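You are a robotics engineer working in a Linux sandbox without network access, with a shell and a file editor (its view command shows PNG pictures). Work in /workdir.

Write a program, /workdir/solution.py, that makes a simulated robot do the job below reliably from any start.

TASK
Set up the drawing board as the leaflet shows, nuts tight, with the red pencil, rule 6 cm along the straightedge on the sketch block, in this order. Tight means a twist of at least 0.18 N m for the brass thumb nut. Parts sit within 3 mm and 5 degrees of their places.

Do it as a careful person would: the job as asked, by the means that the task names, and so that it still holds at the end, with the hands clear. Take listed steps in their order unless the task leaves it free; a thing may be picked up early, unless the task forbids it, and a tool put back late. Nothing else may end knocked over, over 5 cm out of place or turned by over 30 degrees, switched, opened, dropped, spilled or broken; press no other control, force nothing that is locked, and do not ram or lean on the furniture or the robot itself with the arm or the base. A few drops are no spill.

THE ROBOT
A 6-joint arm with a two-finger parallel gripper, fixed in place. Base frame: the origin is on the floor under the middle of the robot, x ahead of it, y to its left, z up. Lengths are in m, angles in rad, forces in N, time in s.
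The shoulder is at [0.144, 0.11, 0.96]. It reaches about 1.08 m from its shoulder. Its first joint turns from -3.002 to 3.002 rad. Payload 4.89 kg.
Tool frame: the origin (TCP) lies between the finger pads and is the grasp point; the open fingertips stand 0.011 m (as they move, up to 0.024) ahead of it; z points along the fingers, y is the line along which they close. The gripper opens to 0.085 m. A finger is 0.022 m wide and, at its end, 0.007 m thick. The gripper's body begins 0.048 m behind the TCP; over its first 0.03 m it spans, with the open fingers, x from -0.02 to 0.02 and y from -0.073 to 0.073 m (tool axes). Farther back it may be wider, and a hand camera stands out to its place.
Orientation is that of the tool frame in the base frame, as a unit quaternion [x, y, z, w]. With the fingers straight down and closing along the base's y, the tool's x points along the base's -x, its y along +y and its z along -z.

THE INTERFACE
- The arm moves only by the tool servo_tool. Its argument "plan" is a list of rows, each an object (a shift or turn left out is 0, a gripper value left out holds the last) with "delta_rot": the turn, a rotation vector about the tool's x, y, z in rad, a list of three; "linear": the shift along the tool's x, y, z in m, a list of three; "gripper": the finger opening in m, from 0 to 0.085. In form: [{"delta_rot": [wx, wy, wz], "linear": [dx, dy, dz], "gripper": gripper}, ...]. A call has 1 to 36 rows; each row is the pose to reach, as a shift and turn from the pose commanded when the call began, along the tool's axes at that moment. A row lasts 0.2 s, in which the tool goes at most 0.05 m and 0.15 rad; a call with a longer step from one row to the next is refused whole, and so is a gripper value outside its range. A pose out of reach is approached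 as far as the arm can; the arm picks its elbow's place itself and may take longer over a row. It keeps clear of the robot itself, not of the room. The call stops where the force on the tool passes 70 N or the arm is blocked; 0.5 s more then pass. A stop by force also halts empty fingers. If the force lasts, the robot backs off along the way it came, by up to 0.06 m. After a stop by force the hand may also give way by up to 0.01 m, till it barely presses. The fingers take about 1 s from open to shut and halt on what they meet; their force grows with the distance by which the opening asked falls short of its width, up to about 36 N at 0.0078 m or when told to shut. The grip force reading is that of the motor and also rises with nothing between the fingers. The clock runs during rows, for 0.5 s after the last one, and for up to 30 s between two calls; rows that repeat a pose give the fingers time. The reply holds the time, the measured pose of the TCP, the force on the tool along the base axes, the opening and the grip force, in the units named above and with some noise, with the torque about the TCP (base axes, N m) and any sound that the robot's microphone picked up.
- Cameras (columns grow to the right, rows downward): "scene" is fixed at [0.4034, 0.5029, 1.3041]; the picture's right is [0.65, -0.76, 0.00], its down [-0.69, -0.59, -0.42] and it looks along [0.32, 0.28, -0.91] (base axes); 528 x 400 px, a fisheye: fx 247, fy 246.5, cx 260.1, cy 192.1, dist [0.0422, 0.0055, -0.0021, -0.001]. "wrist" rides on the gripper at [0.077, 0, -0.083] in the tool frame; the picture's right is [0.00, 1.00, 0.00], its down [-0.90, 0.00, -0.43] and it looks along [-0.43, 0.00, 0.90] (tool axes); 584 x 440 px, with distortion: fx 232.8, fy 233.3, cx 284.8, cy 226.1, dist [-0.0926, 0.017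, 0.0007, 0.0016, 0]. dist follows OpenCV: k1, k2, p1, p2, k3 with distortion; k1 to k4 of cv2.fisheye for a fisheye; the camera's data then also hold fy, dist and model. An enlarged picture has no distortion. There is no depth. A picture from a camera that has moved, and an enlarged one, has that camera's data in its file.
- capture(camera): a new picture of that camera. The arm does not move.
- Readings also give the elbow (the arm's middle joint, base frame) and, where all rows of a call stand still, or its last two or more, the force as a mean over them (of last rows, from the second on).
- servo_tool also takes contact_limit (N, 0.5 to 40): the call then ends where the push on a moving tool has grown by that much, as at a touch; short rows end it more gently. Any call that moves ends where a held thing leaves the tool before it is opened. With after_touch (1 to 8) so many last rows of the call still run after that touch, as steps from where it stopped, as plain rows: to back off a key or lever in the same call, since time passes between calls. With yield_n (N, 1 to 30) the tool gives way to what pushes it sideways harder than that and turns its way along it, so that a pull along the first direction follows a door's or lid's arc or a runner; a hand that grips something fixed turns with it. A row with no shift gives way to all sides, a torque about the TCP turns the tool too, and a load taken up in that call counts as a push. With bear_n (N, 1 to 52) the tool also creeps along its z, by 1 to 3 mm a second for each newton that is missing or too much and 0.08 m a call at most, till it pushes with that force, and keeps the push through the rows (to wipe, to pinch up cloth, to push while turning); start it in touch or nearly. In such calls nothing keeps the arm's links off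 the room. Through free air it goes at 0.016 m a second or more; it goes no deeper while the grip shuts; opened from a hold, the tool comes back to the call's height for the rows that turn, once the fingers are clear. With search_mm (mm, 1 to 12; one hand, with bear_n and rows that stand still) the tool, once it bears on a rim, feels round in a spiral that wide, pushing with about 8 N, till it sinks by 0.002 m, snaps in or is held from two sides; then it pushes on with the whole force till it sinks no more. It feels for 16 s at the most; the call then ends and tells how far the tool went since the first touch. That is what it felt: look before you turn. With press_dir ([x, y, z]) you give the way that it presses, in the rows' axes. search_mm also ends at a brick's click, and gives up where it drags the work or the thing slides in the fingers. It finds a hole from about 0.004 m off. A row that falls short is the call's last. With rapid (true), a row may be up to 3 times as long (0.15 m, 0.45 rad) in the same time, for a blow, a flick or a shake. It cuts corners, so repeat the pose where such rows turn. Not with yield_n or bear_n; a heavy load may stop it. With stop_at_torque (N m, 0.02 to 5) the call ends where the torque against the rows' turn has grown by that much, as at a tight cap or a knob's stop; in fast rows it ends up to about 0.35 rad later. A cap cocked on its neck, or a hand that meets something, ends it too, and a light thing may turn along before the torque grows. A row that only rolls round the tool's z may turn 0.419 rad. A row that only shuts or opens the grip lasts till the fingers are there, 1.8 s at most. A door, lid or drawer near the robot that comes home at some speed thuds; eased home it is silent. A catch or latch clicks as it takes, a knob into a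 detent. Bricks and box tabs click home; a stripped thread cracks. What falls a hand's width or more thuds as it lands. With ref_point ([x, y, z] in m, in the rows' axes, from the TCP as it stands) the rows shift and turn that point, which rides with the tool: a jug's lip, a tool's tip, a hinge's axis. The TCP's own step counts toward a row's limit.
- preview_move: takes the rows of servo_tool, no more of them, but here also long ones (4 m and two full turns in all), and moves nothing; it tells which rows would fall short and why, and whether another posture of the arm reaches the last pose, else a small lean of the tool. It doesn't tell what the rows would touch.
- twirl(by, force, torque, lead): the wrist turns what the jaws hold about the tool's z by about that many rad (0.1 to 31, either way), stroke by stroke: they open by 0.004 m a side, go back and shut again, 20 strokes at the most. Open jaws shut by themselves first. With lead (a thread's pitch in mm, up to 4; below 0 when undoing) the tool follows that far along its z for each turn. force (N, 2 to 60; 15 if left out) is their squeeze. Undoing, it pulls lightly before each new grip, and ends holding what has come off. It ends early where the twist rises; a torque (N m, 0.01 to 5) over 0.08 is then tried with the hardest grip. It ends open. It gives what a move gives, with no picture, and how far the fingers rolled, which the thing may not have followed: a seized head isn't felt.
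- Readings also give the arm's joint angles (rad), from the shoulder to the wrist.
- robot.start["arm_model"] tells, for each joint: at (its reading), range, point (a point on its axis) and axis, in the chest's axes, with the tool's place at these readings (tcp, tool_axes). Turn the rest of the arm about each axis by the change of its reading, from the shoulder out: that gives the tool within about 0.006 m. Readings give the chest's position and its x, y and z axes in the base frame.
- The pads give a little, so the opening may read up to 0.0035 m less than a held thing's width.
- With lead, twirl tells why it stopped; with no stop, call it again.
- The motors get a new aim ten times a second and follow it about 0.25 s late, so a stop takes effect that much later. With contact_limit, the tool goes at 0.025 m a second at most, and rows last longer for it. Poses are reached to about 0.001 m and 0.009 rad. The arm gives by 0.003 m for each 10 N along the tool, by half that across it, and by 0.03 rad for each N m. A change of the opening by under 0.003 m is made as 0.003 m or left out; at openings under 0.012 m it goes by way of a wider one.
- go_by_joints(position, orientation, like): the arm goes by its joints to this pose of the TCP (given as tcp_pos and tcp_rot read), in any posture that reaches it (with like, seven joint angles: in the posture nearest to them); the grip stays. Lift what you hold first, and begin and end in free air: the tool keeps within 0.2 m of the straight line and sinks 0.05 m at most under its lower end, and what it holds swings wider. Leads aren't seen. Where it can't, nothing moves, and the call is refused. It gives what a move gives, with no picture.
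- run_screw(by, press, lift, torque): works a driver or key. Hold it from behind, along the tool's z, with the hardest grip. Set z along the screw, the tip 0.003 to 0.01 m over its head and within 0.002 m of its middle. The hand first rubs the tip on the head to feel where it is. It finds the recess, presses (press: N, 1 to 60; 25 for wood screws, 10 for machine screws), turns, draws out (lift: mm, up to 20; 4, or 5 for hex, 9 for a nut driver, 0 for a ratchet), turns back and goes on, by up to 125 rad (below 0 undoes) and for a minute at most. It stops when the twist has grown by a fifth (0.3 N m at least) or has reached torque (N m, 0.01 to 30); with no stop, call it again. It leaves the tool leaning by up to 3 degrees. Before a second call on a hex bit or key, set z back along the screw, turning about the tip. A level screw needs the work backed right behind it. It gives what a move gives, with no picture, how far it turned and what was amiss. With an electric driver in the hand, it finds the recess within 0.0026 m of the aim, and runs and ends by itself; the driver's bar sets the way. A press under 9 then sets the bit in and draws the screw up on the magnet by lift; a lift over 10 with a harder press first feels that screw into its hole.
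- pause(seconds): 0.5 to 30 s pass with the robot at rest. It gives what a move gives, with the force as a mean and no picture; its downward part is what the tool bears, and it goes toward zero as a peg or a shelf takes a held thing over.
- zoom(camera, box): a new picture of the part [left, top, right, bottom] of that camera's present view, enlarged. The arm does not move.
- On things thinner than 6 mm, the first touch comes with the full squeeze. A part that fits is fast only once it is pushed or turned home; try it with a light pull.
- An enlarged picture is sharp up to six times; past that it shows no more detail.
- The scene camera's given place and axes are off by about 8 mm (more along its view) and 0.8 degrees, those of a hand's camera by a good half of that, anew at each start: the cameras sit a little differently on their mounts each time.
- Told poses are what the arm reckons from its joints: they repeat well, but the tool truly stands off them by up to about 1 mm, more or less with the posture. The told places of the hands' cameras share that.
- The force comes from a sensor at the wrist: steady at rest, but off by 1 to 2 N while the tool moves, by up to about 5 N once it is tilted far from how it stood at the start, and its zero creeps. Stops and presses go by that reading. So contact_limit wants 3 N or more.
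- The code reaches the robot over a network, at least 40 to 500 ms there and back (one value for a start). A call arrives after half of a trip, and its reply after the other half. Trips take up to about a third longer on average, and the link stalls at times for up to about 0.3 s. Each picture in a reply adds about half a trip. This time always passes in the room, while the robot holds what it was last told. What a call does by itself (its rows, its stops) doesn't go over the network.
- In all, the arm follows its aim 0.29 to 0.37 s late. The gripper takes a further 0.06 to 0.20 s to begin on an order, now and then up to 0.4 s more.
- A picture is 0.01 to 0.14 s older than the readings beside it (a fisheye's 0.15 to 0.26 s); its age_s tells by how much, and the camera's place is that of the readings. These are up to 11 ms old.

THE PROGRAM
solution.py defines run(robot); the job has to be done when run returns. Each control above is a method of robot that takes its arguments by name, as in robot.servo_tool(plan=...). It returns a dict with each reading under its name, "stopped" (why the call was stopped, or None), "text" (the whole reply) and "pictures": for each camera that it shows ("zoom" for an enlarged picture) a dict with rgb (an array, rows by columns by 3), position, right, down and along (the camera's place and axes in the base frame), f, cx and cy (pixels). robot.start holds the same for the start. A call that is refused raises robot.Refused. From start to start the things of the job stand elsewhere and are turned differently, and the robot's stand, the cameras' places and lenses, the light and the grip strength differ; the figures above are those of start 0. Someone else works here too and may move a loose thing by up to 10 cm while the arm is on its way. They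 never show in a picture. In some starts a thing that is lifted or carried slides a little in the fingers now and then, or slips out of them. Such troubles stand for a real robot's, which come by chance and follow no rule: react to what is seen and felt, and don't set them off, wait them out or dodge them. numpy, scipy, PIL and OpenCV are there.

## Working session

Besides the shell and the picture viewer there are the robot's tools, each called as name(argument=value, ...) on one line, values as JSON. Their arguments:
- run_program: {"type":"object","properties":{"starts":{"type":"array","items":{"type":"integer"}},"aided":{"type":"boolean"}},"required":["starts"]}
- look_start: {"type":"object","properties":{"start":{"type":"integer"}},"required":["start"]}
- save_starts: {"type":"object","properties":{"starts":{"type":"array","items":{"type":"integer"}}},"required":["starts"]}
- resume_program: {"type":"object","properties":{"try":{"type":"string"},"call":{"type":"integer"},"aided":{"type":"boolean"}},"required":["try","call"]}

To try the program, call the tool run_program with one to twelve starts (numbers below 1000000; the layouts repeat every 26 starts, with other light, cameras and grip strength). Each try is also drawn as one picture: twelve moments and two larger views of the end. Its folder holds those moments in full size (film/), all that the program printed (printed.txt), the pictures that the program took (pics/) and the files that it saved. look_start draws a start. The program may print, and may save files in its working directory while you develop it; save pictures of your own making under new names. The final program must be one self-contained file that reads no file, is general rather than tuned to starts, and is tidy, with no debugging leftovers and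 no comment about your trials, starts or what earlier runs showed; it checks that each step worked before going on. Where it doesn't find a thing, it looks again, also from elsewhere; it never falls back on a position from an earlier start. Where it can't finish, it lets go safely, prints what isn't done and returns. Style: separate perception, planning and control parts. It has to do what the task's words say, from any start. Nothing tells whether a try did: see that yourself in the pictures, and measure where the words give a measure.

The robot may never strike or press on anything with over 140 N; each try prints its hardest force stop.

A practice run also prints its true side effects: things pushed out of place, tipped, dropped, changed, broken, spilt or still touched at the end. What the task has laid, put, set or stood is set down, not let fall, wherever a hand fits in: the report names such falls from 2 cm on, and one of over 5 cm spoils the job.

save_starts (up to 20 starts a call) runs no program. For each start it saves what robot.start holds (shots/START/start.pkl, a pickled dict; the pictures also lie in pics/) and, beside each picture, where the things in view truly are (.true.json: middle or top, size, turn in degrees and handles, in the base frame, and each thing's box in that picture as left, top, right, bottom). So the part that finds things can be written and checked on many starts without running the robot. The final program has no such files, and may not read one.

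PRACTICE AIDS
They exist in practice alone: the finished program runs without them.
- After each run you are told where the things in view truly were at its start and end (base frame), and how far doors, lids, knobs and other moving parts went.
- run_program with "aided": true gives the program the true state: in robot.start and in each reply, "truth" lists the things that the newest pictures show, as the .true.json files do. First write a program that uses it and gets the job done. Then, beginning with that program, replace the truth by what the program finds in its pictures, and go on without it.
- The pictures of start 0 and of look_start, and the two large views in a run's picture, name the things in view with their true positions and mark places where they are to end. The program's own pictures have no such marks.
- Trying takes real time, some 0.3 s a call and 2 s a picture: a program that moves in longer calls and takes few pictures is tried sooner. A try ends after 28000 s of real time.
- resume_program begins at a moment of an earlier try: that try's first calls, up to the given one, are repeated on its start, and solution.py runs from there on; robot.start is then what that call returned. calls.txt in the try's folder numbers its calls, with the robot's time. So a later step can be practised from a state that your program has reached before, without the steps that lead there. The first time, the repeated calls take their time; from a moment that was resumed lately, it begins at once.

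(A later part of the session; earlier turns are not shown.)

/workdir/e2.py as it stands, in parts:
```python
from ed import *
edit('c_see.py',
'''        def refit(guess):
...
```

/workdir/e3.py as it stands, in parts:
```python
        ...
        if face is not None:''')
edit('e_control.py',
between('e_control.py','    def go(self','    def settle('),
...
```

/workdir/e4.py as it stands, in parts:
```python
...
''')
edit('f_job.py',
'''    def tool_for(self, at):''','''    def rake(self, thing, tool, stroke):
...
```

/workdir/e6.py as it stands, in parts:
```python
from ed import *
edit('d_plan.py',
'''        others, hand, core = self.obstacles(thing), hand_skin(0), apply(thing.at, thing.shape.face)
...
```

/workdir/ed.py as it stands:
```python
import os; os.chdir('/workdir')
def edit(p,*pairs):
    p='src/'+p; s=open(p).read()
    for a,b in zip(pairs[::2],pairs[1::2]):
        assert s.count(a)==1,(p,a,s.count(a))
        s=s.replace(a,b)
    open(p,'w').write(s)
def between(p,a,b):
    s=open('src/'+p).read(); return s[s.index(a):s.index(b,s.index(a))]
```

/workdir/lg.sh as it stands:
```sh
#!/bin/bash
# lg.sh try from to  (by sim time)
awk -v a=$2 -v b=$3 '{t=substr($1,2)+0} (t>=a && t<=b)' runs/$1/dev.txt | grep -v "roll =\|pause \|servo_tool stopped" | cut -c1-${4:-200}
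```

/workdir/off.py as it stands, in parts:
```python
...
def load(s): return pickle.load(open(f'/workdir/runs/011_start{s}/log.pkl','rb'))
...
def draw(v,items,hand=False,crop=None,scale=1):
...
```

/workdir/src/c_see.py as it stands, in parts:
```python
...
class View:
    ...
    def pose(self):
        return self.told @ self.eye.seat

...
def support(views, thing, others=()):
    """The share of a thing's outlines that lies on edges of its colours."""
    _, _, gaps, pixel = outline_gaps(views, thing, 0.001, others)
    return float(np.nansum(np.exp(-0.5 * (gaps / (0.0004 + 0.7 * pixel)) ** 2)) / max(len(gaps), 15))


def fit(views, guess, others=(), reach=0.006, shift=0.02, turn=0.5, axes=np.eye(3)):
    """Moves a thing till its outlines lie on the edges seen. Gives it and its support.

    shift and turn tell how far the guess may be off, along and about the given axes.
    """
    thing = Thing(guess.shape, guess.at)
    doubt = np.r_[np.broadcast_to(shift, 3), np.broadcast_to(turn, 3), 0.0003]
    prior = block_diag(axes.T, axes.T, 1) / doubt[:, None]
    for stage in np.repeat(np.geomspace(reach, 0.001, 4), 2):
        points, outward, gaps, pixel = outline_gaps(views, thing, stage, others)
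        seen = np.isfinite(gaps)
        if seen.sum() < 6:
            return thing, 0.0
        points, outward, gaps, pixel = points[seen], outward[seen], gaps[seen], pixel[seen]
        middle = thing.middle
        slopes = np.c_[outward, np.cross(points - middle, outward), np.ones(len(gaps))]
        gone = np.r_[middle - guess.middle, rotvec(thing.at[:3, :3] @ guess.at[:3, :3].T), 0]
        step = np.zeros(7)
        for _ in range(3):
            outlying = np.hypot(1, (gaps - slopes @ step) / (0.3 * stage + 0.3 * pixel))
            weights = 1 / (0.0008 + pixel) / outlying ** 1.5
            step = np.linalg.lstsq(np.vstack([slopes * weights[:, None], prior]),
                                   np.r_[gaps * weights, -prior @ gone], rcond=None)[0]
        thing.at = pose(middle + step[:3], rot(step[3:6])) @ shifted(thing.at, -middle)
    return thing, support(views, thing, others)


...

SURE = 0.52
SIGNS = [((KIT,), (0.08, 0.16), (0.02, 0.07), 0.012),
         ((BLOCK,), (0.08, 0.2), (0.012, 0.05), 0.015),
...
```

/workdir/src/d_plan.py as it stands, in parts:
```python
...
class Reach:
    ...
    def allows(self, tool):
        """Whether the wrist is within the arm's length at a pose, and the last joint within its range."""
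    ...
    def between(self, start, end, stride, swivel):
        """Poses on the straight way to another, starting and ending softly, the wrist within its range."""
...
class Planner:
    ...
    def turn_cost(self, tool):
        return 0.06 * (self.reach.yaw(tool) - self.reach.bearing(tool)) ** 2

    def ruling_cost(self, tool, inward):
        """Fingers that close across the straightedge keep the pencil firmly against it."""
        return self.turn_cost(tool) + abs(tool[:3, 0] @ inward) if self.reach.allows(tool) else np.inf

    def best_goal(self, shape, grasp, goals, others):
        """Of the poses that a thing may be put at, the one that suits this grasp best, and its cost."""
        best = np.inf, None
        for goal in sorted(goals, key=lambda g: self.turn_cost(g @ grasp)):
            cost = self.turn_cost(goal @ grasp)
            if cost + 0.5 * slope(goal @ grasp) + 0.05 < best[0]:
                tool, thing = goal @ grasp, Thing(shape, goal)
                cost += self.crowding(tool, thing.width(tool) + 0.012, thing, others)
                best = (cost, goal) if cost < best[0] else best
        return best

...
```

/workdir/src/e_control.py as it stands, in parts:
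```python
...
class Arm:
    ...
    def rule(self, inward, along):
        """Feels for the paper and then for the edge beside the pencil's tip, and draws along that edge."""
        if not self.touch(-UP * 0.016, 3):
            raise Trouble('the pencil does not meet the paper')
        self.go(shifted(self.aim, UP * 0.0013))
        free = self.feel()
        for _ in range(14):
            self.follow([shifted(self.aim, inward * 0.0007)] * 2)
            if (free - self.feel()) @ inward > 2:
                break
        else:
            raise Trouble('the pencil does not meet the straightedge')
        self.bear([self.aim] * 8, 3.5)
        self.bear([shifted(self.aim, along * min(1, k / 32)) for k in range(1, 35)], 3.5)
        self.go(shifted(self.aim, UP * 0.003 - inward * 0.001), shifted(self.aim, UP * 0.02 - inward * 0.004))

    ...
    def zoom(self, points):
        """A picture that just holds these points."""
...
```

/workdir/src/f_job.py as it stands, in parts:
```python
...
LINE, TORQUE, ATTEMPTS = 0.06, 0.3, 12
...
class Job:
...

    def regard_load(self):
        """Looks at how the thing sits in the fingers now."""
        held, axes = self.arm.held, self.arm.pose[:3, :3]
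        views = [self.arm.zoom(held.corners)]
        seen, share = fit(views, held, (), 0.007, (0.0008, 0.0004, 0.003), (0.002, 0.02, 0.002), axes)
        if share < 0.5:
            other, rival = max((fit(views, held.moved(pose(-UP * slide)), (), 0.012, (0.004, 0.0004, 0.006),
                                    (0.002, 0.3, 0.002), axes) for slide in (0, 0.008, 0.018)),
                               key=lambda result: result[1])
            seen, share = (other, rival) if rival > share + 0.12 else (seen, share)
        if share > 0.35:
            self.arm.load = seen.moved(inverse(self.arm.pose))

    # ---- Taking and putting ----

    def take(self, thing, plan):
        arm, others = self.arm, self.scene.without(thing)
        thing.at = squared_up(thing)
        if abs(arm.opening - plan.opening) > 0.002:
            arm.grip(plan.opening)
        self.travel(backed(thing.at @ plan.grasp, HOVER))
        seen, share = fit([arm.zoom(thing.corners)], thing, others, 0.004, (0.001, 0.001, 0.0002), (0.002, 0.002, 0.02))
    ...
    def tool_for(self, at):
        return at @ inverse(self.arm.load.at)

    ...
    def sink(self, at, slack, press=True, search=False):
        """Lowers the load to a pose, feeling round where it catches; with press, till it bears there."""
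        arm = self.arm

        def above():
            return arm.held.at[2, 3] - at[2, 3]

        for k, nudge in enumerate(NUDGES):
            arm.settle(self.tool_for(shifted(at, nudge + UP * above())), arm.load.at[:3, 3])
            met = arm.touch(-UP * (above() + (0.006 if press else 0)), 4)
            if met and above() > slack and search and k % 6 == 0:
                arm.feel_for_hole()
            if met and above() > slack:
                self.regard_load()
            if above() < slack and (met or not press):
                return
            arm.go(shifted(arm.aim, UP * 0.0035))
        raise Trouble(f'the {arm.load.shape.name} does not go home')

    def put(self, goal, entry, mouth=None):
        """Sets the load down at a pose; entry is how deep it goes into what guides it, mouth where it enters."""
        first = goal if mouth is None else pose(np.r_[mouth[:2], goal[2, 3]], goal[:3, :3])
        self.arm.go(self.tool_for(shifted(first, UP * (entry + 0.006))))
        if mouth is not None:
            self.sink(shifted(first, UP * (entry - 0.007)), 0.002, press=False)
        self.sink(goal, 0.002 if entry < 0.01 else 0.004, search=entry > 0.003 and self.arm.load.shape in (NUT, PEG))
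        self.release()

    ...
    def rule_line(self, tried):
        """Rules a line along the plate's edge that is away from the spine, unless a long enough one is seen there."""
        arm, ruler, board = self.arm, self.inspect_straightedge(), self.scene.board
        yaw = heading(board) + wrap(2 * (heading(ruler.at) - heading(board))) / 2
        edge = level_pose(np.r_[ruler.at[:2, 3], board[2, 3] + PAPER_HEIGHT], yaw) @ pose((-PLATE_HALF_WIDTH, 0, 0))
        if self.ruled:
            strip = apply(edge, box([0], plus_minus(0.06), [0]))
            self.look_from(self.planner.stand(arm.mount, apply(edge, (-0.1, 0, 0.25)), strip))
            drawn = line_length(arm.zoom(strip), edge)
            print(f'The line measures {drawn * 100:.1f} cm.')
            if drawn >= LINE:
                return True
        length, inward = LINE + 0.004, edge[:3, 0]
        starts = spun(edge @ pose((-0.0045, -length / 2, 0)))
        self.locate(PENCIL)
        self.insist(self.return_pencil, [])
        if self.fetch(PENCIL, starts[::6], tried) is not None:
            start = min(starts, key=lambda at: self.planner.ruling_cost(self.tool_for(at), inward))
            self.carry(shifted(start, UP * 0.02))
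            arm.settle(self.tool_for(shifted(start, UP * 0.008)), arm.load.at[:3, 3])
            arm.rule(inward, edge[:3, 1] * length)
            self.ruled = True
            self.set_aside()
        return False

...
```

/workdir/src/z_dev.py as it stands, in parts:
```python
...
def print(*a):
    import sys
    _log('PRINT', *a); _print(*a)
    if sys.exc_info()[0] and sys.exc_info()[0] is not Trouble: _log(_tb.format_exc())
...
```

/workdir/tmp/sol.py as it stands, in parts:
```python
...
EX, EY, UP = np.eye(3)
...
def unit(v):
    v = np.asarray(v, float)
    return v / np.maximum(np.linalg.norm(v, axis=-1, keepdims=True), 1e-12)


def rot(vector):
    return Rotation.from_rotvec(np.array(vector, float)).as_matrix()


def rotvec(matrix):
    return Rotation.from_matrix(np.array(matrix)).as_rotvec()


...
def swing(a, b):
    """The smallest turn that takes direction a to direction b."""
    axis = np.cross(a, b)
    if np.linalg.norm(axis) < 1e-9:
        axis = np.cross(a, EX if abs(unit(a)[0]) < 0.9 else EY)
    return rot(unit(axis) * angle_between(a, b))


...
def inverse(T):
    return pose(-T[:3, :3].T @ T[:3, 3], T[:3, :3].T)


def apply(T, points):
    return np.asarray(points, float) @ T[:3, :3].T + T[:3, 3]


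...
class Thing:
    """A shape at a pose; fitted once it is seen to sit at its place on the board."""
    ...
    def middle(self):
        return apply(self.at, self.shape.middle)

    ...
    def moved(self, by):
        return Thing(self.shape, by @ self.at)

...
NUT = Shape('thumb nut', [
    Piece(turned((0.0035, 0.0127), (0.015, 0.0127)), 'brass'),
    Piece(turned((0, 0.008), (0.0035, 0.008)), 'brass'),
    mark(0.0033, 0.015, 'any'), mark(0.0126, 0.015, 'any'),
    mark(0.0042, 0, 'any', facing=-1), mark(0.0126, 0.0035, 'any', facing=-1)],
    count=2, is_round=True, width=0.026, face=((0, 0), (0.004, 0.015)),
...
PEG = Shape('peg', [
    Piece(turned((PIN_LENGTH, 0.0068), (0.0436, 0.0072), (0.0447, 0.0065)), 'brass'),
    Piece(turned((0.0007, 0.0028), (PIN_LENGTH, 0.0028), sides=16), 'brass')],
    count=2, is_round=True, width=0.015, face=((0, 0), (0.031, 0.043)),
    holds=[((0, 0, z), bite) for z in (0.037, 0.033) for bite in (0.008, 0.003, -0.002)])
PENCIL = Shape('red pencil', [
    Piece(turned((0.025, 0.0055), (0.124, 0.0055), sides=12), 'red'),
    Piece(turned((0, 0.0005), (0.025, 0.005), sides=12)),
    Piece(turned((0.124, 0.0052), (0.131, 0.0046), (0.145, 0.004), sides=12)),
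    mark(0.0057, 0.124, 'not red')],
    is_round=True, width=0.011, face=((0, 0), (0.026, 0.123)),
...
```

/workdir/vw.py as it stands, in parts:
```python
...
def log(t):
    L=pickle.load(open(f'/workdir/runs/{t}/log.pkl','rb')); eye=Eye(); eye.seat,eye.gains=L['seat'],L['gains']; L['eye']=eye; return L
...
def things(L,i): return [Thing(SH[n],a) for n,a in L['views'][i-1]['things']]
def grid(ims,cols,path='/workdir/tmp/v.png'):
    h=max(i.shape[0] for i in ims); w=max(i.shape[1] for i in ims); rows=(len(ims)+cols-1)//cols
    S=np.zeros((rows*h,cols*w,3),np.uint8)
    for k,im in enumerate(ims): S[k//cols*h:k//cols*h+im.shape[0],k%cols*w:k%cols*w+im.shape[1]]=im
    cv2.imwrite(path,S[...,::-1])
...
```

View /workdir/tmp/v.png

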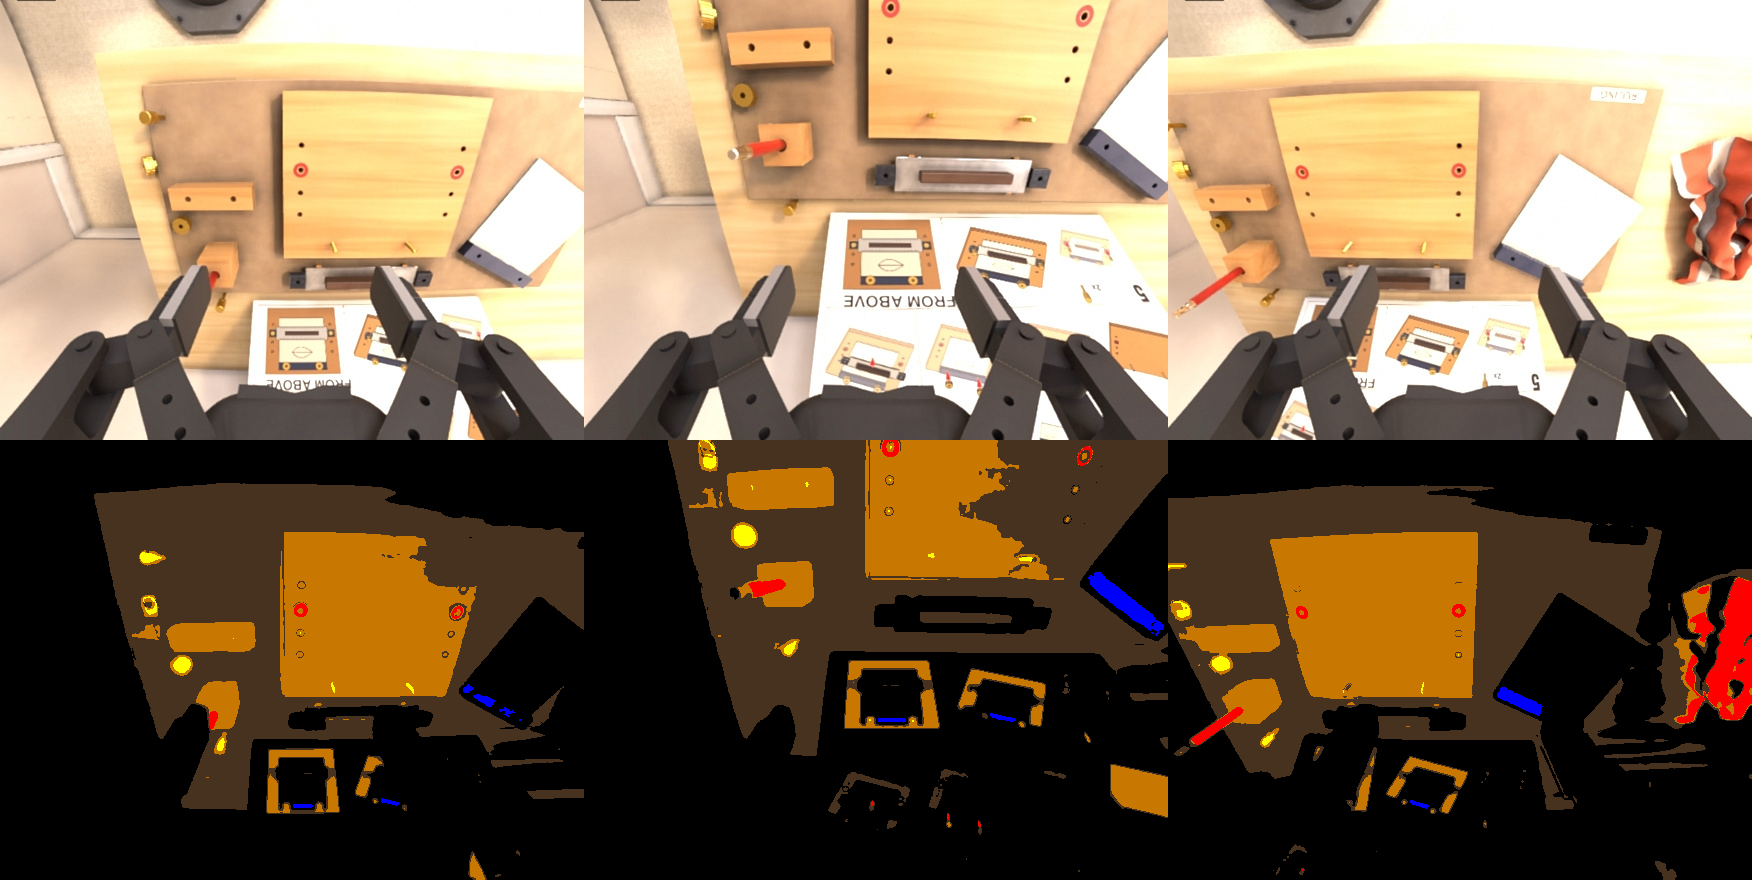

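```bash
cd /workdir && grep -n "rule_line >" runs/018_start37/dev.txt | head -3; awk '/rule_line >/{f=1} f' runs/018_start37/dev.txt | head -75 | cut -c1-210
```

```text
175:[1406 c491 p204] rule_line > 
299:[1777 c721 p262] rule_line > 
314:[1861 c773 p290] rule_line > 
[1406 c491 p204] rule_line > 
[1420 c503 p213] track_board = True [0.5941 0.2394 0.7592] yaw -0.27 s0.6
[1420 c503 p213] examine = straightedge [-0.1  0.1  5. ] lean 0.0 yaw -179.9 s0.70
[1437 c511 p217] survey = red pencil [ 136.6 -218.7  -15.6] lean 1.5 yaw 2.1
[1437 c511 p217] return_pencil > 
[1450 c520 p223] examine = red pencil [ 137.  -219.1  -16.2] lean 2.3 yaw 11.4 s0.87
[1450 c520 p223] return_pencil = True
[1462 c529 p229] examine = red pencil [ 136.7 -218.4  -16.2] lean 2.5 yaw 14.2 s0.87
[1462 c529 p229] take > slope 3>0 open 0.025 yaw -0>-0 grasp [  0.    0.  107.2]
[1473 c534 p230] touch = False [0.7268 0.0159 0.8504]
[1478 c536 p230] take = red pencil [ 136.7 -218.7  -16.2] lean 2.5 yaw 0.2 s0.86 w 0.0108 load [  0.5772  -0.     107.5876]
[1486 c538 p231] regard s0.96 shift [-0.059  -0.3603  0.4086] turn [ 0. -0.  0.]
[1494 c542 p231]    servo_tool stopped in row 11: the force on the tool changed by as much  [0.5683, 0.2085, 0.8718] F [-0.1, 0.5, 0.1] M [-0.06, 0.0, 0.03] w 0.0108 {}
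[1494 c542 p231] touch = True red pencil [-25.  -31.6   4.6] lean 0.2 yaw 89.9
[1496 c544 p231]    pause  [0.5683, 0.2085, 0.8727] F [0.12, 0.71, -0.39] M [-0.12, 0.03, 0.02] w 0.0108 {}
[1499 c546 p231]    pause  [0.5683, 0.2085, 0.8727] F [0.1, 0.73, -0.44] M [-0.09, 0.01, 0.03] w 0.0108 {}
[1502 c548 p231]    pause  [0.5693, 0.2079, 0.8725] F [-0.03, 0.67, -0.56] M [-0.05, -0.01, 0.03] w 0.0108 {}
[1505 c550 p231]    pause  [0.5693, 0.2079, 0.8725] F [-0.07, 0.62, -0.55] M [-0.09, 0.0, 0.02] w 0.0108 {}
[1508 c552 p231]    pause  [0.5707, 0.2083, 0.8726] F [0.04, 0.43, -0.9] M [-0.04, 0.0, 0.02] w 0.0108 {}
[1510 c554 p231]    pause  [0.5707, 0.2083, 0.8726] F [0.0, 0.42, -0.88] M [-0.06, -0.03, 0.02] w 0.0108 {}
[1513 c556 p231]    pause  [0.5715, 0.2082, 0.8728] F [-0.9, 0.5, -0.76] M [-0.09, 0.03, 0.03] w 0.0108 {}
[1516 c558 p231]    pause  [0.572, 0.2077, 0.8727] F [-1.83, 1.09, -0.65] M [-0.03, 0.12, 0.03] w 0.0108 {}
[1519 c560 p231]    pause  [0.5729, 0.2081, 0.8727] F [-3.09, 0.41, -0.48] M [-0.09, 0.21, 0.02] w 0.0108 {}
[1522 c561 p231]    servo_tool  [0.5732, 0.208, 0.8717] F [-3.07, 0.35, 2.96] M [-0.02, 0.16, 0.02] w 0.0108 {}
[1529 c562 p231]    servo_tool  [0.5731, 0.2723, 0.8707] F [-2.84, -1.58, 2.78] M [-0.1, -0.03, 0.0] w 0.0108 {}
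[1531 c563 p231] park > red pencil [ 136.5 -219.2  -16.2] lean 0.0 yaw -14.8
[1541 c566 p232] regard s0.8 shift [ 0.9825  0.1293 -5.5206] turn [-0.   0.9  0. ]
[1547 c569 p232]    servo_tool stopped in row 6: the force on the tool changed by as much a [0.7297, 0.0206, 0.9009] F [0.1, 0.3, 0.0] M [-0.02, -0.02, 0.03] w 0.0108 {}
[1547 c569 p232] touch = True red pencil [ 136.5 -218.6   39.2] lean 0.1 yaw -14.8
[1547 c570 p233] regard s0.81 shift [ 0.274   0.1531 -0.0454] turn [-0.   0.1  0. ]
[1552 c573 p233]    servo_tool stopped in row 7: the force on the tool changed by as much a [0.7307, 0.02, 0.9007] F [-0.7, 0.4, -0.8] M [-0.04, -0.12, 0.04] w 0.0108 {}
[1552 c573 p233] touch = True red pencil [ 137.2 -219.    39. ] lean 0.2 yaw -14.8
[1552 c574 p234] regard s0.82 shift [0.3633 0.1039 0.0139] turn [-0.   0.2  0. ]
[1559 c578 p234]    servo_tool stopped in row 6: the force on the tool changed by as much a [0.7285, 0.0203, 0.9008] F [0.0, 0.6, -0.1] M [-0.08, -0.08, 0.02] w 0.0108 {}
[1559 c578 p234] touch = True red pencil [ 135.8 -218.2   39.1] lean 0.3 yaw -14.8
[1559 c579 p235] regard s0.81 shift [ 0.3549 -0.1794  0.1857] turn [-0.   0.2  0. ]
[1567 c584 p235]    servo_tool stopped in row 7: the force on the tool changed by as much a [0.7283, 0.0192, 0.9009] F [-0.2, 0.3, 0.2] M [-0.02, -0.06, 0.01] w 0.0108 {}
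[1567 c584 p235] touch = True red pencil [ 135.2 -219.4   39. ] lean 0.2 yaw -14.8
[1567 c585 p236] regard s0.82 shift [ 0.1612 -0.0411 -0.0086] turn [-0.   0.1  0. ]
[1574 c589 p236]    servo_tool stopped in row 7: the force on the tool changed by as much a [0.7297, 0.0194, 0.9008] F [-0.7, 0.1, 0.4] M [-0.01, -0.12, 0.02] w 0.0108 {}
[1574 c589 p236] touch = True red pencil [ 136.1 -220.    38.9] lean 0.3 yaw -14.9
[1574 c590 p237] regard s0.81 shift [ 0.3049 -0.0446  0.1213] turn [-0.   0.1  0. ]
[1580 c593 p237]    servo_tool stopped in row 6: the force on the tool changed by as much a [0.7314, 0.0185, 0.9008] F [-0.3, 0.3, 0.5] M [-0.03, -0.08, 0.03] w 0.0108 {}
[1580 c593 p237] touch = True red pencil [ 137.8 -220.1   38.8] lean 0.3 yaw -14.3
[1580 c594 p238] regard s0.81 shift [0.2831 0.139  0.0219] turn [-0.   0.1  0. ]
[1586 c598 p238]    servo_tool stopped in row 7: the force on the tool changed by as much a [0.7304, 0.0227, 0.9007] F [-0.4, 0.6, 0.3] M [-0.07, -0.05, 0.02] w 0.0108 {}
[1586 c598 p238] touch = True red pencil [ 137.2 -217.    38.6] lean 0.4 yaw -14.9
[1586 c599 p239] regard s0.82 shift [ 0.3345 -0.0026 -0.1141] turn [-0.   0.2  0. ]
[1595 c604 p239]    servo_tool stopped in row 6: the force on the tool changed by as much a [0.7293, 0.0221, 0.9009] F [-0.5, 0.7, 0.5] M [-0.08, -0.08, 0.03] w 0.0108 {}
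[1595 c604 p239] touch = True red pencil [ 136.2 -216.5   38.9] lean 0.2 yaw -14.9
[1595 c605 p240] regard s0.83 shift [ 0.3277 -0.0485  0.3789] turn [-0.   0.2  0. ]
[1600 c608 p240]    servo_tool stopped in row 7: the force on the tool changed by as much a [0.7274, 0.0206, 0.9011] F [-0.4, 0.4, 0.4] M [-0.03, -0.05, 0.02] w 0.0108 {}
[1600 c608 p240] touch = True red pencil [ 133.9 -218.    38.7] lean 0.2 yaw -14.9
[1600 c609 p241] regard s0.85 shift [0.3502 0.2453 0.1991] turn [-0.   0.2  0. ]
[1608 c614 p241]    servo_tool stopped in row 7: the force on the tool changed by as much a [0.7284, 0.018, 0.9007] F [-0.1, 0.8, 0.7] M [-0.1, -0.03, 0.01] w 0.0108 {}
[1608 c614 p241] touch = True red pencil [ 134.7 -220.3   38.1] lean 0.3 yaw -14.9
[1608 c615 p242] regard s0.87 shift [ 0.4562 -0.0699 -0.2283] turn [-0.   0.3  0. ]
[1614 c618 p242]    servo_tool stopped in row 7: the force on the tool changed by as much a [0.7282, 0.0181, 0.9009] F [-0.3, 0.0, 0.3] M [0.02, -0.09, 0.04] w 0.0108 {}
[1614 c618 p242] touch = True red pencil [ 135.3 -221.7   38.5] lean 0.6 yaw -14.6
[1614 c619 p243] regard s0.86 shift [ 0.2689  0.0559 -0.0034] turn [-0.   0.1  0. ]
[1619 c622 p243]    servo_tool stopped in row 7: the force on the tool changed by as much a [0.7311, 0.017, 0.901] F [-0.8, 0.3, 0.8] M [-0.04, -0.15, 0.03] w 0.0108 {}
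[1619 c622 p243] touch = True red pencil [ 137.5 -221.4   38.6] lean 0.3 yaw -14.6
[1619 c623 p244] regard s0.86 shift [ 0.2743 -0.2413  0.0265] turn [-0.   0.2  0. ]
[1625 c626 p244]    servo_tool stopped in row 7: the force on the tool changed by as much a [0.7313, 0.0191, 0.9011] F [0.6, 0.8, 0.0] M [-0.11, 0.08, 0.02] w 0.0108 {}
[1625 c626 p244] touch = True red pencil [ 138.1 -219.7   38.7] lean 0.2 yaw -15.0
[1625 c627 p245] regard s0.86 shift [0.2666 0.1388 0.1398] turn [-0.   0.1  0. ]
[1631 c630 p245]    servo_tool stopped in row 10: the force on the tool changed by as much  [0.7327, 0.0208, 0.8979] F [0.2, -0.1, 0.1] M [0.03, -0.03, 0.03] w 0.0108 {}
[1631 c630 p245] touch = True red pencil [ 139.3 -218.1   35.3] lean 0.0 yaw -14.6
[1631 c631 p246] regard s0.86 shift [ 0.2961 -0.0247 -0.51  ] turn [-0.   0.2  0. ]
[1633 c632 p246] PRINT Mishap: the red pencil does not go home.
[1633 c632 p246] recover > 
[1635 c633 p246] touch = False red pencil [ 138.2 -218.2   68.9] lean 0.2 yaw -14.6
[1635 c633 p246] park > red pencil [ 136.5 -219.2  -16.2] lean 0.0 yaw -14.8
[1637 c635 p247] regard s0.86 shift [ 0.2758 -0.1387  0.6165] turn [-0.   0.1  0. ]
[1643 c638 p247]    servo_tool stopped in row 6: the force on the tool changed by as much a [0.7301, 0.0201, 0.9012] F [0.2, 1.1, 0.0] M [-0.13, -0.01, 0.02] w 0.0108 {}
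```

```bash
cd /workdir && for t in 018_start28 018_start30 018_start32 018_start35 017_start27 017_start29; do echo $t; awk '/rule_line >/{f=1} f' runs/$t/dev.txt | grep -v "examine\|track_b\|survey" | head -24 | cut -c1-190 | awk '/take >|regard|servo_tool/' | head -9; done; cat t24.py
```

```text
018_start28
[957 c505 p221] take > slope 2>0 open 0.025 yaw -0>-0 grasp [  0.    0.  107.2]
[980 c514 p223] regard s0.84 shift [ 0.7677 -0.7707  0.6313] turn [0.  0.5 0. ]
[987 c518 p223]    servo_tool stopped in row 13: the force on the tool changed by as much  [0.519, 0.309, 0.872] F [0.5, -0.6, 0.8] M [0.13, 0.06, 0.06] w 0.0109 {}
[1012 c537 p223]    servo_tool  [0.5244, 0.309, 0.872] F [-1.69, -0.67, 2.72] M [0.09, 0.28, 0.06] w 0.0109 {}
[1020 c538 p223]    servo_tool  [0.5244, 0.3721, 0.8718] F [-1.2, -3.07, 3.95] M [-0.04, 0.26, 0.06] w 0.0109 {}
[1032 c542 p224] regard s0.9 shift [ 0.4574 -0.4163 -0.1883] turn [0.  0.3 0. ]
[1051 c548 p224]    servo_tool stopped in row 25: the force on the tool changed by as much  [0.6792, 0.1202, 0.851] F [0.6, -0.5, 1.1] M [0.09, 0.14, 0.06] w 0.0109 {}
018_start30
[990 c517 p237] take > slope 2>0 open 0.025 yaw -0>-0 grasp [  0.    0.  107.2]
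[1013 c526 p239] regard s0.94 shift [0.3802 0.0634 0.7018] turn [ 0.   0.2 -0. ]
[1019 c529 p239]    servo_tool stopped in row 12: the force on the tool changed by as much  [0.6691, 0.2604, 0.8719] F [-1.0, -0.3, 1.2] M [0.03, -0.12, -0.03] w 0.0107 {}
[1042 c546 p239]    servo_tool  [0.6734, 0.26, 0.8721] F [-2.85, -0.57, 2.49] M [0.06, 0.1, -0.03] w 0.0107 {}
[1049 c547 p239]    servo_tool  [0.6737, 0.3236, 0.8721] F [-2.57, -2.18, 2.75] M [-0.05, 0.1, -0.03] w 0.0107 {}
[1061 c551 p240] regard s0.93 shift [ 0.2462  0.3927 -0.594 ] turn [-0.   0.2 -0. ]
[1066 c554 p240]    servo_tool stopped in row 9: the force on the tool changed by as much a [0.8306, 0.0699, 0.9022] F [-0.8, -0.1, 1.8] M [0.02, -0.11, -0.03] w 0.0084 {}
[1066 c555 p241] regard s0.76 shift [-0.0775 -0.2475  1.7437] turn [ 0.  -0.1  0. ]
018_start32
[926 c478 p211] take > slope 2>0 open 0.025 yaw -0>-0 grasp [  0.    0.  107.2]
[950 c489 p213] regard s0.98 shift [-0.4236 -0.1292 -0.1605] turn [ 0.  -0.3  0. ]
[957 c492 p213]    servo_tool stopped in row 12: the force on the tool changed by as much  [0.6683, 0.1579, 0.8713] F [-1.4, -0.8, 1.0] M [0.14, -0.18, 0.03] w 0.0106 {}
[982 c511 p213]    servo_tool  [0.6733, 0.1583, 0.8713] F [-3.69, -0.25, 2.37] M [0.12, -0.01, 0.02] w 0.0106 {}
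[990 c512 p213]    servo_tool  [0.6736, 0.2215, 0.8715] F [-3.08, -2.46, 3.26] M [-0.03, 0.05, 0.02] w 0.0106 {}
[1001 c516 p214] regard s0.97 shift [ 0.0384  0.024  -0.3421] turn [-0.  0. -0.]
[1018 c520 p214]    servo_tool stopped in row 25: the force on the tool changed by as much  [0.8298, -0.0303, 0.8508] F [-1.7, -1.2, 1.0] M [0.18, -0.25, 0.02] w 0.0106 {}
018_start35
[1049 c536 p233] take > slope 2>0 open 0.025 yaw -0>0 grasp [  0.    0.  107.2]
[1072 c545 p235] regard s0.97 shift [ 0.3864 -0.0101  1.9526] turn [ 0.   0.1 -0. ]
[1079 c548 p235]    servo_tool stopped in row 12: the force on the tool changed by as much  [0.6701, 0.3086, 0.8729] F [0.0, 0.0, 0.5] M [0.04, -0.01, 0.01] w 0.0107 {}
[1100 c563 p235]    servo_tool  [0.6737, 0.3092, 0.8727] F [-2.13, -0.31, 2.56] M [-0.04, 0.25, 0.0] w 0.0107 {}
[1107 c564 p235]    servo_tool  [0.6738, 0.3722, 0.8728] F [-1.31, -1.7, 4.17] M [-0.21, 0.29, 0.0] w 0.0107 {}
[1119 c568 p236] regard s0.97 shift [ 0.3087 -0.1213 -0.5392] turn [-0.   0.2  0. ]
[1139 c574 p236]    servo_tool stopped in row 25: the force on the tool changed by as much  [0.8305, 0.1197, 0.8519] F [0.4, -0.4, 0.8] M [0.07, 0.05, 0.02] w 0.0107 {}
017_start27
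[1046 c558 p242] take > slope 2>0 open 0.025 yaw -0>0 grasp [  0.    0.  107.2]
[1128 c613 p270] take > slope 37>53 open 0.025 yaw 108>-15 grasp [-23.2209   0.      97.7761]
[1164 c623 p272] regard s0.8 shift [-0.0349  0.2828  0.0568] turn [-0. -0.  0.]
[1176 c628 p272]    servo_tool stopped in row 30: the force on the tool changed by as much  [0.8073, 0.0258, 0.8716] F [-1.3, 0.3, 1.6] M [-0.07, -0.05, 0.07] w 0.0108 {}
[1176 c629 p273] regard s0.8 shift [-0.0858 -0.2763  0.0835] turn [-0.  -0.1  0. ]
[1182 c633 p273]    servo_tool stopped in row 6: the force on the tool changed by as much a [0.808, 0.0267, 0.8717] F [-1.5, -0.1, 1.3] M [-0.01, -0.01, 0.12] w 0.0108 {}
[1182 c634 p274] regard s0.78 shift [-0.0462  0.1664  0.0828] turn [-0.  -0.1  0. ]
017_start29
[1211 c696 p295] take > slope 2>0 open 0.025 yaw -0>0 grasp [  0.    0.  107.2]
[1281 c751 p323] take > slope 45>45 open 0.019 yaw -54>-45 grasp [-20.6475   0.      45.6662]
[1326 c760 p324]    servo_tool stopped in row 5: the held thing left the tool [0.7115, 0.5468, 0.8413] F [1.5, -1.1, -0.4] M [0.19, 0.23, 0.01] w 0.0 {}
[1367 c790 p340] take > slope 53>37 open 0.025 yaw 134>0 grasp [-19.2526   0.      96.949 ]
from vw import *
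import glob,re
ims=[]
for d in sorted(glob.glob(f'runs/{sys.argv[1]}*')):
    ls=[l for l in open(d+'/dev.txt') if 'line measures' in l and ' 0.0 cm' not in l]
    if not ls: continue
    L=log(d[5:])
    for l in ls[-int(sys.argv[2]) if len(sys.argv)>2 else -1:]:
        i=int(re.search(r' p(\d+)\]',l).group(1)); v=view(L,i); T=things(L,i); r=[t for t in T if t.shape is STRAIGHTEDGE][0]; B=T[0].at
        yaw=heading(B)+wrap(2*(heading(r.at)-heading(B)))/2; e=level_pose(np.r_[r.at[:2,3],B[2,3]+PAPER_HEIGHT],yaw)@pose((-PLATE_HALF_WIDTH,0,0))
        a,c=np.arange(-0.045,0.045,0.0001),np.arange(-0.006,0.003,0.0001)
        im=read_at(v.rgb,v.project(apply(e,box(c,a,[0])).reshape(len(c),len(a),3))).copy(); im[60,::6]=(255,0,0)
        cv2.putText(im,d[14:]+' '+l.split()[-2],(2,16),0,0.5,(255,0,255),1); ims.append(np.pad(im,((0,4),(0,4),(0,0))))
grid(ims,2)
```

```bash
cd /workdir && python3 - <<'E'
from ed import *
edit('d_plan.py',
between('d_plan.py',"    def ruling_cost(","    def best_goal("),
'''    def ruling_cost(self, tool, edge):
        """The edge and the drag push the tip aslant; fingers that close that way do not let the pencil swing."""
        push = unit(edge[:3, 0] + edge[:3, 1])
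        return self.turn_cost(tool) + abs(tool[:3, 0] @ push) if self.reach.allows(tool) else np.inf

''')
edit('e_control.py',"@ inward > 2:","@ inward > 1.4:")
edit('f_job.py',
"        length, inward = LINE + 0.004, edge[:3, 0]\n","        length = LINE + 0.004\n",
"ruling_cost(self.tool_for(at), inward))","ruling_cost(self.tool_for(at), edge))",
"arm.rule(inward, edge[:3, 1] * length)","arm.rule(edge[:3, 0], edge[:3, 1] * length)",
between('f_job.py',"    def regard_load(","    # ---- Taking and putting"),
'''    def regard_load(self):
        """Looks at how the thing sits in the fingers now."""
        held, tool = self.arm.held, self.arm.pose
        framed = slipped(held, tool) if held.shape is PENCIL else [held]
        view = self.arm.zoom(np.vstack([thing.corners for thing in framed]))
        self.arm.load = in_hand(view, held).moved(inverse(tool))

''')
edit('c_see.py',
"SURE = 0.52\n",
'''def slipped(held, tool):
    """Where a held thing may have got to by sliding between the pads, or, if it is long, by swinging there."""
    long = held.shape is PENCIL
    swings = [tool @ pose(turn=rot(EY * pitch)) @ inverse(tool) for pitch in ((0, -0.2, 0.2) if long else (0,))]
    return [held.moved(pose(-UP * slide) @ turn) for turn in swings
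            for slide in (np.arange(-0.012, 0.05, 0.012) if long else (0, 0.008, 0.018))]


def in_hand(view, held):
    """A held thing as a view shows it."""
    axes, enough, lead = view.tool[:3, :3], *((0.92, 0.04) if held.shape is PENCIL else (0.5, 0.12))
    seen, share = fit([view], held, (), 0.007, (0.0008, 0.0004, 0.003), (0.002, 0.02, 0.002), axes)
    if share < enough:
        other, rival = max((fit([view], guess, (), 0.012, (0.004, 0.0004, 0.006), (0.002, 0.3, 0.002), axes)
                            for guess in slipped(held, view.tool)), key=lambda result: result[1])
        seen, share = (other, rival) if rival > share + lead else (seen, share)
    return seen if share > 0.35 else held


SURE = 0.52
''')
E
cat > t36.py <<'E'
from vw import *
import glob,re,time
ims=[]
for d in sorted(glob.glob('runs/01[578]_*')):
    if not os.path.exists(d+'/log.pkl'): continue
    L=None; n=0
    for l in open(d+'/dev.txt'):
        if ' regard ' not in l: continue
        i=int(re.search(r' p(\d+)\]',l).group(1))
        L=L or log(d[5:]); T=things(L,i)
        if not T or T[-1].shape is not PENCIL: continue
        n+=1
        if n>4: break
        v=view(L,i); h=T[-1]; t0=time.time()
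        a,sa=fit([v], h, (), 0.007, (0.0008, 0.0004, 0.003), (0.002, 0.02, 0.002), v.tool[:3,:3])
        s=in_hand(v,h); A,Bq=inverse(v.tool)@h.at,inverse(v.tool)@s.at
        print(d[5:],i,'s %.2f > %.2f'%(sa,support([v],s)),((Bq[:3,3]-A[:3,3])*1000).round(1),np.degrees(rotvec(Bq[:3,:3]@A[:3,:3].T)).round(1),'%.1fs'%(time.time()-t0), '*' if np.abs(a.at-s.at).max()>1e-6 else '')
E
python3 t36.py
```

```text
015_start10 209 s 0.86 > 0.86 [ 0.2 -0.3 -1.3] [-0.   0.2 -0. ] 0.7s 
015_start10 210 s 0.87 > 0.87 [-0.2 -0.2 -0.5] [-0.  -0.1 -0. ] 0.7s 
015_start11 205 s 0.89 > 0.89 [-0.2  0.2 -0.7] [-0.  -0.1  0. ] 0.7s 
015_start11 206 s 0.95 > 0.95 [-0.  -0.2 -0.8] [ 0.  0. -0.] 0.1s 
015_start2 213 s 0.90 > 0.90 [-0.1 -0.4 -0.5] [ 0.  -0.1  0. ] 0.7s 
015_start2 214 s 0.89 > 0.89 [-0.3 -0.  -0.6] [-0.  -0.1  0. ] 0.7s 
015_start3 207 s 0.96 > 0.96 [ 0.2 -0.3 -0.4] [0.  0.2 0. ] 0.1s 
015_start3 208 s 0.97 > 0.97 [-0.   0.1 -0.1] [-0.  0.  0.] 0.1s 
015_start4 247 s 0.93 > 0.93 [ 0.1  0.3 -0.3] [-0.   0.1 -0. ] 0.1s 
015_start4 248 s 0.95 > 0.95 [-0.   0.1 -0.1] [ 0.  0. -0.] 0.1s 
015_start5 209 s 0.87 > 0.92 [ 1.5 -0.1 -5.1] [-0.  -1.8 -0. ] 0.7s *
015_start5 210 s 0.89 > 0.96 [ 1.2 -0.1 -5.6] [ 0.  -1.9  0. ] 0.6s *
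015_start6 227 s 0.92 > 0.96 [ 1.  0. -5.] [-0. -2. -0.] 0.7s *
015_start6 228 s 0.95 > 0.95 [ 0.1 -0.  -0.8] [-0.   0.1  0. ] 0.1s 
015_start7 209 s 0.95 > 0.95 [0.  0.1 0. ] [-0.  0.  0.] 0.1s 
015_start7 210 s 0.95 > 0.95 [0.1 0.4 0.2] [-0.   0.1 -0. ] 0.1s 
015_start8 248 s 0.96 > 0.96 [ 0.2  0.5 -0.2] [-0.   0.2 -0. ] 0.1s 
015_start8 249 s 0.95 > 0.95 [ 0.4  0.4 -0.6] [-0.   0.3 -0. ] 0.1s 
015_start9 205 s 0.95 > 0.95 [ 0.2 -0.1  0.4] [-0.   0.1  0. ] 0.1s 
015_start9 206 s 0.96 > 0.96 [-0.4 -0.1 -1. ] [-0.  -0.2  0. ] 0.1s 
017_start27 272 s 0.85 > 0.94 [-6.9  0.3  9.1] [-0.  -8.5  0. ] 0.5s *
017_start27 273 s 0.90 > 0.96 [-6.8 -0.2  9.1] [ 0.  -8.6 -0. ] 0.5s *
017_start27 274 s 0.87 > 0.94 [-8.2  0.2 10.7] [ -0.  -12.2   0. ] 0.5s *
017_start27 275 s 0.89 > 0.95 [-5.1 -0.3  7.8] [ 0.  -7.4 -0. ] 0.5s *
017_start29 342 s 0.80 > 0.84 [-4.8  0.7  2.2] [-0.  -4.3  0. ] 0.7s *
017_start29 343 s 0.84 > 0.89 [-2.2  0.3  0.5] [-0.   1.6  0. ] 0.7s *
017_start29 344 s 0.80 > 0.91 [-0.4 -0.1 -1.2] [ 0.   3.4 -0. ] 0.6s *
017_start29 358 s 0.90 > 0.94 [ 0.8  0.3 -2.2] [ 0.  -2.6  0. ] 0.7s *
017_start31 282 s 0.93 > 0.93 [0.6 0.  2.4] [-0.   0.1  0. ] 0.1s 
017_start31 296 s 0.86 > 0.86 [-0.  -0.3  0.3] [ 0.  -0.1 -0. ] 0.6s 
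017_start31 310 s 0.88 > 0.88 [ 0.2 -0.3  0.4] [ 0.  -0.3 -0. ] 0.8s 
017_start31 324 s 0.84 > 0.84 [-0.3 -0.4 -0.5] [ 0.  -0.1 -0. ] 0.5s 
017_start36 299 s 0.78 > 0.91 [ 6.2  0.3 -8.6] [-0.  0. -0.] 0.8s *
017_start36 313 s 0.92 > 0.92 [-0.5  0.  -0.8] [ 0.  -0.3  0. ] 0.1s 
017_start36 314 s 0.98 > 0.98 [ 1.1 -0.  -0.4] [0.  0.8 0. ] 0.1s 
017_start36 343 s 0.85 > 0.97 [ 0.3  0.2 -6. ] [-0.  -2.3 -0. ] 0.6s *
018_start28 223 s 0.84 > 0.84 [ 0.8 -0.8  0.6] [0.  0.5 0. ] 0.6s 
018_start28 224 s 0.90 > 0.90 [ 0.5 -0.4 -0.2] [0.  0.3 0. ] 0.6s 
018_start30 239 s 0.94 > 0.94 [0.4 0.1 0.7] [ 0.   0.2 -0. ] 0.1s 
018_start30 240 s 0.93 > 0.93 [ 0.3  0.4 -0.6] [-0.   0.2 -0. ] 0.1s 
018_start30 241 s 0.77 > 0.84 [-6.8 -0.2 45.5] [-0.  -3.6 -0. ] 0.8s *
018_start30 242 s 0.80 > 0.84 [ 9.7  0.1 13.2] [ 0.   7.3 -0. ] 0.8s *
018_start32 213 s 0.97 > 0.97 [-0.4 -0.1 -0.1] [ 0.  -0.2  0. ] 0.1s 
018_start32 214 s 0.98 > 0.98 [ 0.   0.  -0.3] [-0.  0. -0.] 0.1s 
018_start35 235 s 0.97 > 0.97 [ 0.4 -0.   2. ] [ 0.   0.1 -0. ] 0.1s 
018_start35 236 s 0.97 > 0.97 [ 0.3 -0.1 -0.5] [-0.   0.2  0. ] 0.1s 
018_start37 231 s 0.96 > 0.96 [-0.1 -0.4  0.4] [ 0. -0.  0.] 0.1s 
018_start37 232 s 0.80 > 0.98 [13.1  0.2 -0.8] [-0.   9.5  0. ] 0.7s *
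018_start37 233 s 0.81 > 0.97 [12.6  0.2  4.1] [-0.   8.2  0. ] 0.7s *
018_start37 234 s 0.82 > 0.97 [12.4  0.1  3.4] [-0.   7.8  0. ] 0.7s *
```

```bash
cd /workdir && python3 - <<'E'
from ed import *
edit('c_see.py',
"shift=0.02, turn=0.5, axes=np.eye(3)):","shift=0.02, turn=0.5, frame=None):",
"""    shift and turn tell how far the guess may be off, along and about the given axes.
    \"\"\"
    thing = Thing(guess.shape, guess.at)
""",
"""    shift and turn tell how far the guess may be off, along and about the axes of a frame, by default at its middle.
    \"\"\"
    thing, frame = Thing(guess.shape, guess.at), pose(guess.middle) if frame is None else frame
    axes, pivot = frame[:3, :3], apply(inverse(guess.at), frame[:3, 3])
""",
"        middle = thing.middle\n","        middle = apply(thing.at, pivot)\n",
"np.r_[middle - guess.middle, rotvec","np.r_[middle - frame[:3, 3], rotvec",
between('c_see.py',"def in_hand(","SURE = 0.52"),
'''def in_hand(view, held):
    """A held thing as a view shows it."""
    long = held.shape is PENCIL
    frame = view.tool if long else pose(held.middle, view.tool[:3, :3])
    seen, share = fit([view], held, (), 0.007, (0.0008, 0.0004, 0.003), (0.002, 0.02, 0.002), frame)
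    if share < (0.92 if long else 0.5):
        across = 0.0006 if long and abs(held.at[:3, 2] @ frame[:3, 0]) < 0.2 else 0.004
        other, rival = max((fit([view], guess, (), 0.012, (across, 0.0004, 0.006), (0.002, 0.3, 0.002), frame)
                            for guess in slipped(held, view.tool)), key=lambda result: result[1])
        seen, share = (other, rival) if rival > share + (0.06 if long else 0.12) else (seen, share)
    return seen if share > 0.35 else held


''')
edit('f_job.py',
"(0.006 if press else 0)","(max(0.006, 1.5 * slack) if press else 0)",
"""        self.sink(goal, 0.002 if entry < 0.01 else 0.004, search=entry > 0.003 and self.arm.load.shape in (NUT, PEG))
""",
"""        slack = 0.002 if entry < 0.01 else 0.004 if entry < 0.04 else 0.012
        self.sink(goal, slack, search=entry > 0.003 and self.arm.load.shape in (NUT, PEG))
""")
E
sed -i 's/(0.002, 0.02, 0.002), v.tool\[:3,:3\])/(0.002, 0.02, 0.002), v.tool)/' t36.py; python3 t36.py | awk '/\*/ || /start27|start29|start36/'
```

```text
017_start27 272 s 0.86 > 0.94 [-8.2  0.3 10.8] [ -0. -11.   0.] 0.5s *
017_start27 273 s 0.91 > 0.91 [-0.6 -0.3 -0.1] [ 0.  -0.3 -0. ] 0.6s 
017_start27 274 s 0.87 > 0.93 [-7.4  0.2  9.8] [-0.  -9.4 -0. ] 0.5s *
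017_start27 275 s 0.90 > 0.90 [-0.7 -0.3  0.5] [ 0.  -0.3 -0. ] 0.5s 
017_start29 342 s 0.80 > 0.80 [-0.3  0.8 -0.8] [-0.  -0.1  0. ] 0.6s 
017_start29 343 s 0.84 > 0.84 [ 0.   0.4 -0.6] [-0.  0. -0.] 0.5s 
017_start29 344 s 0.80 > 0.91 [-0.5 -0.1 -1.1] [ 0.   2.9 -0. ] 0.5s *
017_start29 358 s 0.89 > 0.89 [-0.7  0.3  3.6] [-0.  -0.5  0. ] 0.6s 
017_start36 299 s 0.79 > 0.92 [ 6.6  0.3 -9.3] [-0.  0.  0.] 0.7s *
017_start36 313 s 0.91 > 0.91 [-0.5  0.  -0.7] [ 0.  -0.2  0. ] 0.6s 
017_start36 314 s 0.98 > 0.98 [ 1.3 -0.  -0.7] [ 0.   0.7 -0. ] 0.1s 
017_start36 343 s 0.84 > 0.93 [-0.3  0.2 -3.9] [-0.  -1.7 -0. ] 0.8s *
018_start30 241 s 0.77 > 0.91 [ 4.8 -0.3 22.2] [0.  4.2 0. ] 0.7s *
018_start30 242 s 0.80 > 0.87 [ 3.8  0.1 25.8] [-0.   3.7 -0. ] 0.8s *
018_start37 232 s 0.81 > 0.98 [13.6  0.2 -3.4] [-0.   8.1  0. ] 0.7s *
018_start37 233 s 0.81 > 0.97 [12.8  0.2  2.2] [-0.   7.2  0. ] 0.6s *
018_start37 234 s 0.82 > 0.97 [12.7  0.1  2.2] [-0.   7.1  0. ] 0.6s *
```

```bash
cd /workdir && cat > t37.py <<'E'
from vw import *
a=[];b=[]
for t,i in (('017_start27',272),('017_start36',299),('018_start30',241)):
    L=log(t); v=view(L,i); h=things(L,i)[-1]; s=in_hand(v,h)
    a.append(draw(v,[h])); b.append(draw(v,[s]))
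grid(a+b,3)
E
python3 t37.py; ./lg.sh 017_start27 1120 1260 170 | grep -v "track_b" | head -30
```

```text
[1128 c613 p270] examine = red pencil [  71.5 -118.9   10.6] lean 90.0 yaw 18.0 s0.68
[1128 c613 p270] take > slope 37>53 open 0.025 yaw 108>-15 grasp [-23.2209   0.      97.7761]
[1146 c618 p271] touch = False [0.7362 0.2138 0.7932]
[1149 c620 p271] take = red pencil [  71.6 -119.    10.5] lean 90.0 yaw 108.1 s0.85 w 0.0108 load [63.2902 -0.     77.9815]
[1149 c620 p271] park > red pencil [ 134.  -220.3  -15.6] lean 0.0 yaw -14.9
[1164 c623 p272] regard s0.8 shift [-0.0349  0.2828  0.0568] turn [-0. -0.  0.]
[1176 c628 p272] touch = True red pencil [ 134.7 -220.    14.8] lean 0.4 yaw -15.1
[1176 c629 p273] regard s0.8 shift [-0.0858 -0.2763  0.0835] turn [-0.  -0.1  0. ]
[1182 c633 p273] touch = True red pencil [ 134.7 -220.1   14.8] lean 0.4 yaw -14.6
[1182 c634 p274] regard s0.78 shift [-0.0462  0.1664  0.0828] turn [-0.  -0.1  0. ]
[1197 c640 p274] touch = False red pencil [ 133.8 -219.6  -21.9] lean 0.3 yaw -15.1
[1201 c643 p274] touch = False red pencil [ 133.  -219.7  -21.9] lean 0.3 yaw -15.1
[1206 c647 p274] touch = False red pencil [ 134.  -221.   -20.9] lean 0.3 yaw -15.2
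[1210 c650 p274] touch = False red pencil [ 134.3 -220.6  -21.3] lean 0.3 yaw -15.1
[1217 c655 p274] touch = False red pencil [ 135.4 -218.9  -21.4] lean 0.3 yaw -15.0
[1223 c660 p274] touch = False red pencil [ 133.1 -218.2  -20.9] lean 0.2 yaw -14.8
[1228 c664 p274] touch = False red pencil [ 132.1 -218.9  -21.8] lean 0.2 yaw -14.8
[1234 c668 p274] touch = False red pencil [ 132.  -220.9  -21.5] lean 0.2 yaw -14.8
[1239 c672 p274] touch = False red pencil [ 133.2 -221.8  -22.1] lean 0.2 yaw -14.6
[1243 c675 p274] touch = False red pencil [ 134.6 -222.3  -21.3] lean 0.1 yaw -14.7
[1248 c679 p274] touch = False red pencil [ 136.1 -221.3  -21.4] lean 0.2 yaw -14.8
[1254 c683 p274] touch = False red pencil [ 135.9 -219.9  -20.9] lean 0.2 yaw -14.9
[1255 c684 p274] PRINT Mishap: the red pencil does not go home.
[1255 c684 p274] recover > 
[1257 c685 p274] touch = False red pencil [ 136.2 -219.9   11.6] lean 0.1 yaw -14.9
[1257 c685 p274] park > red pencil [ 134.  -220.3  -15.6] lean 0.0 yaw -14.9
[1259 c687 p275] regard s0.78 shift [-0.027  -0.1717  0.3865] turn [ 0. -0. -0.]
```

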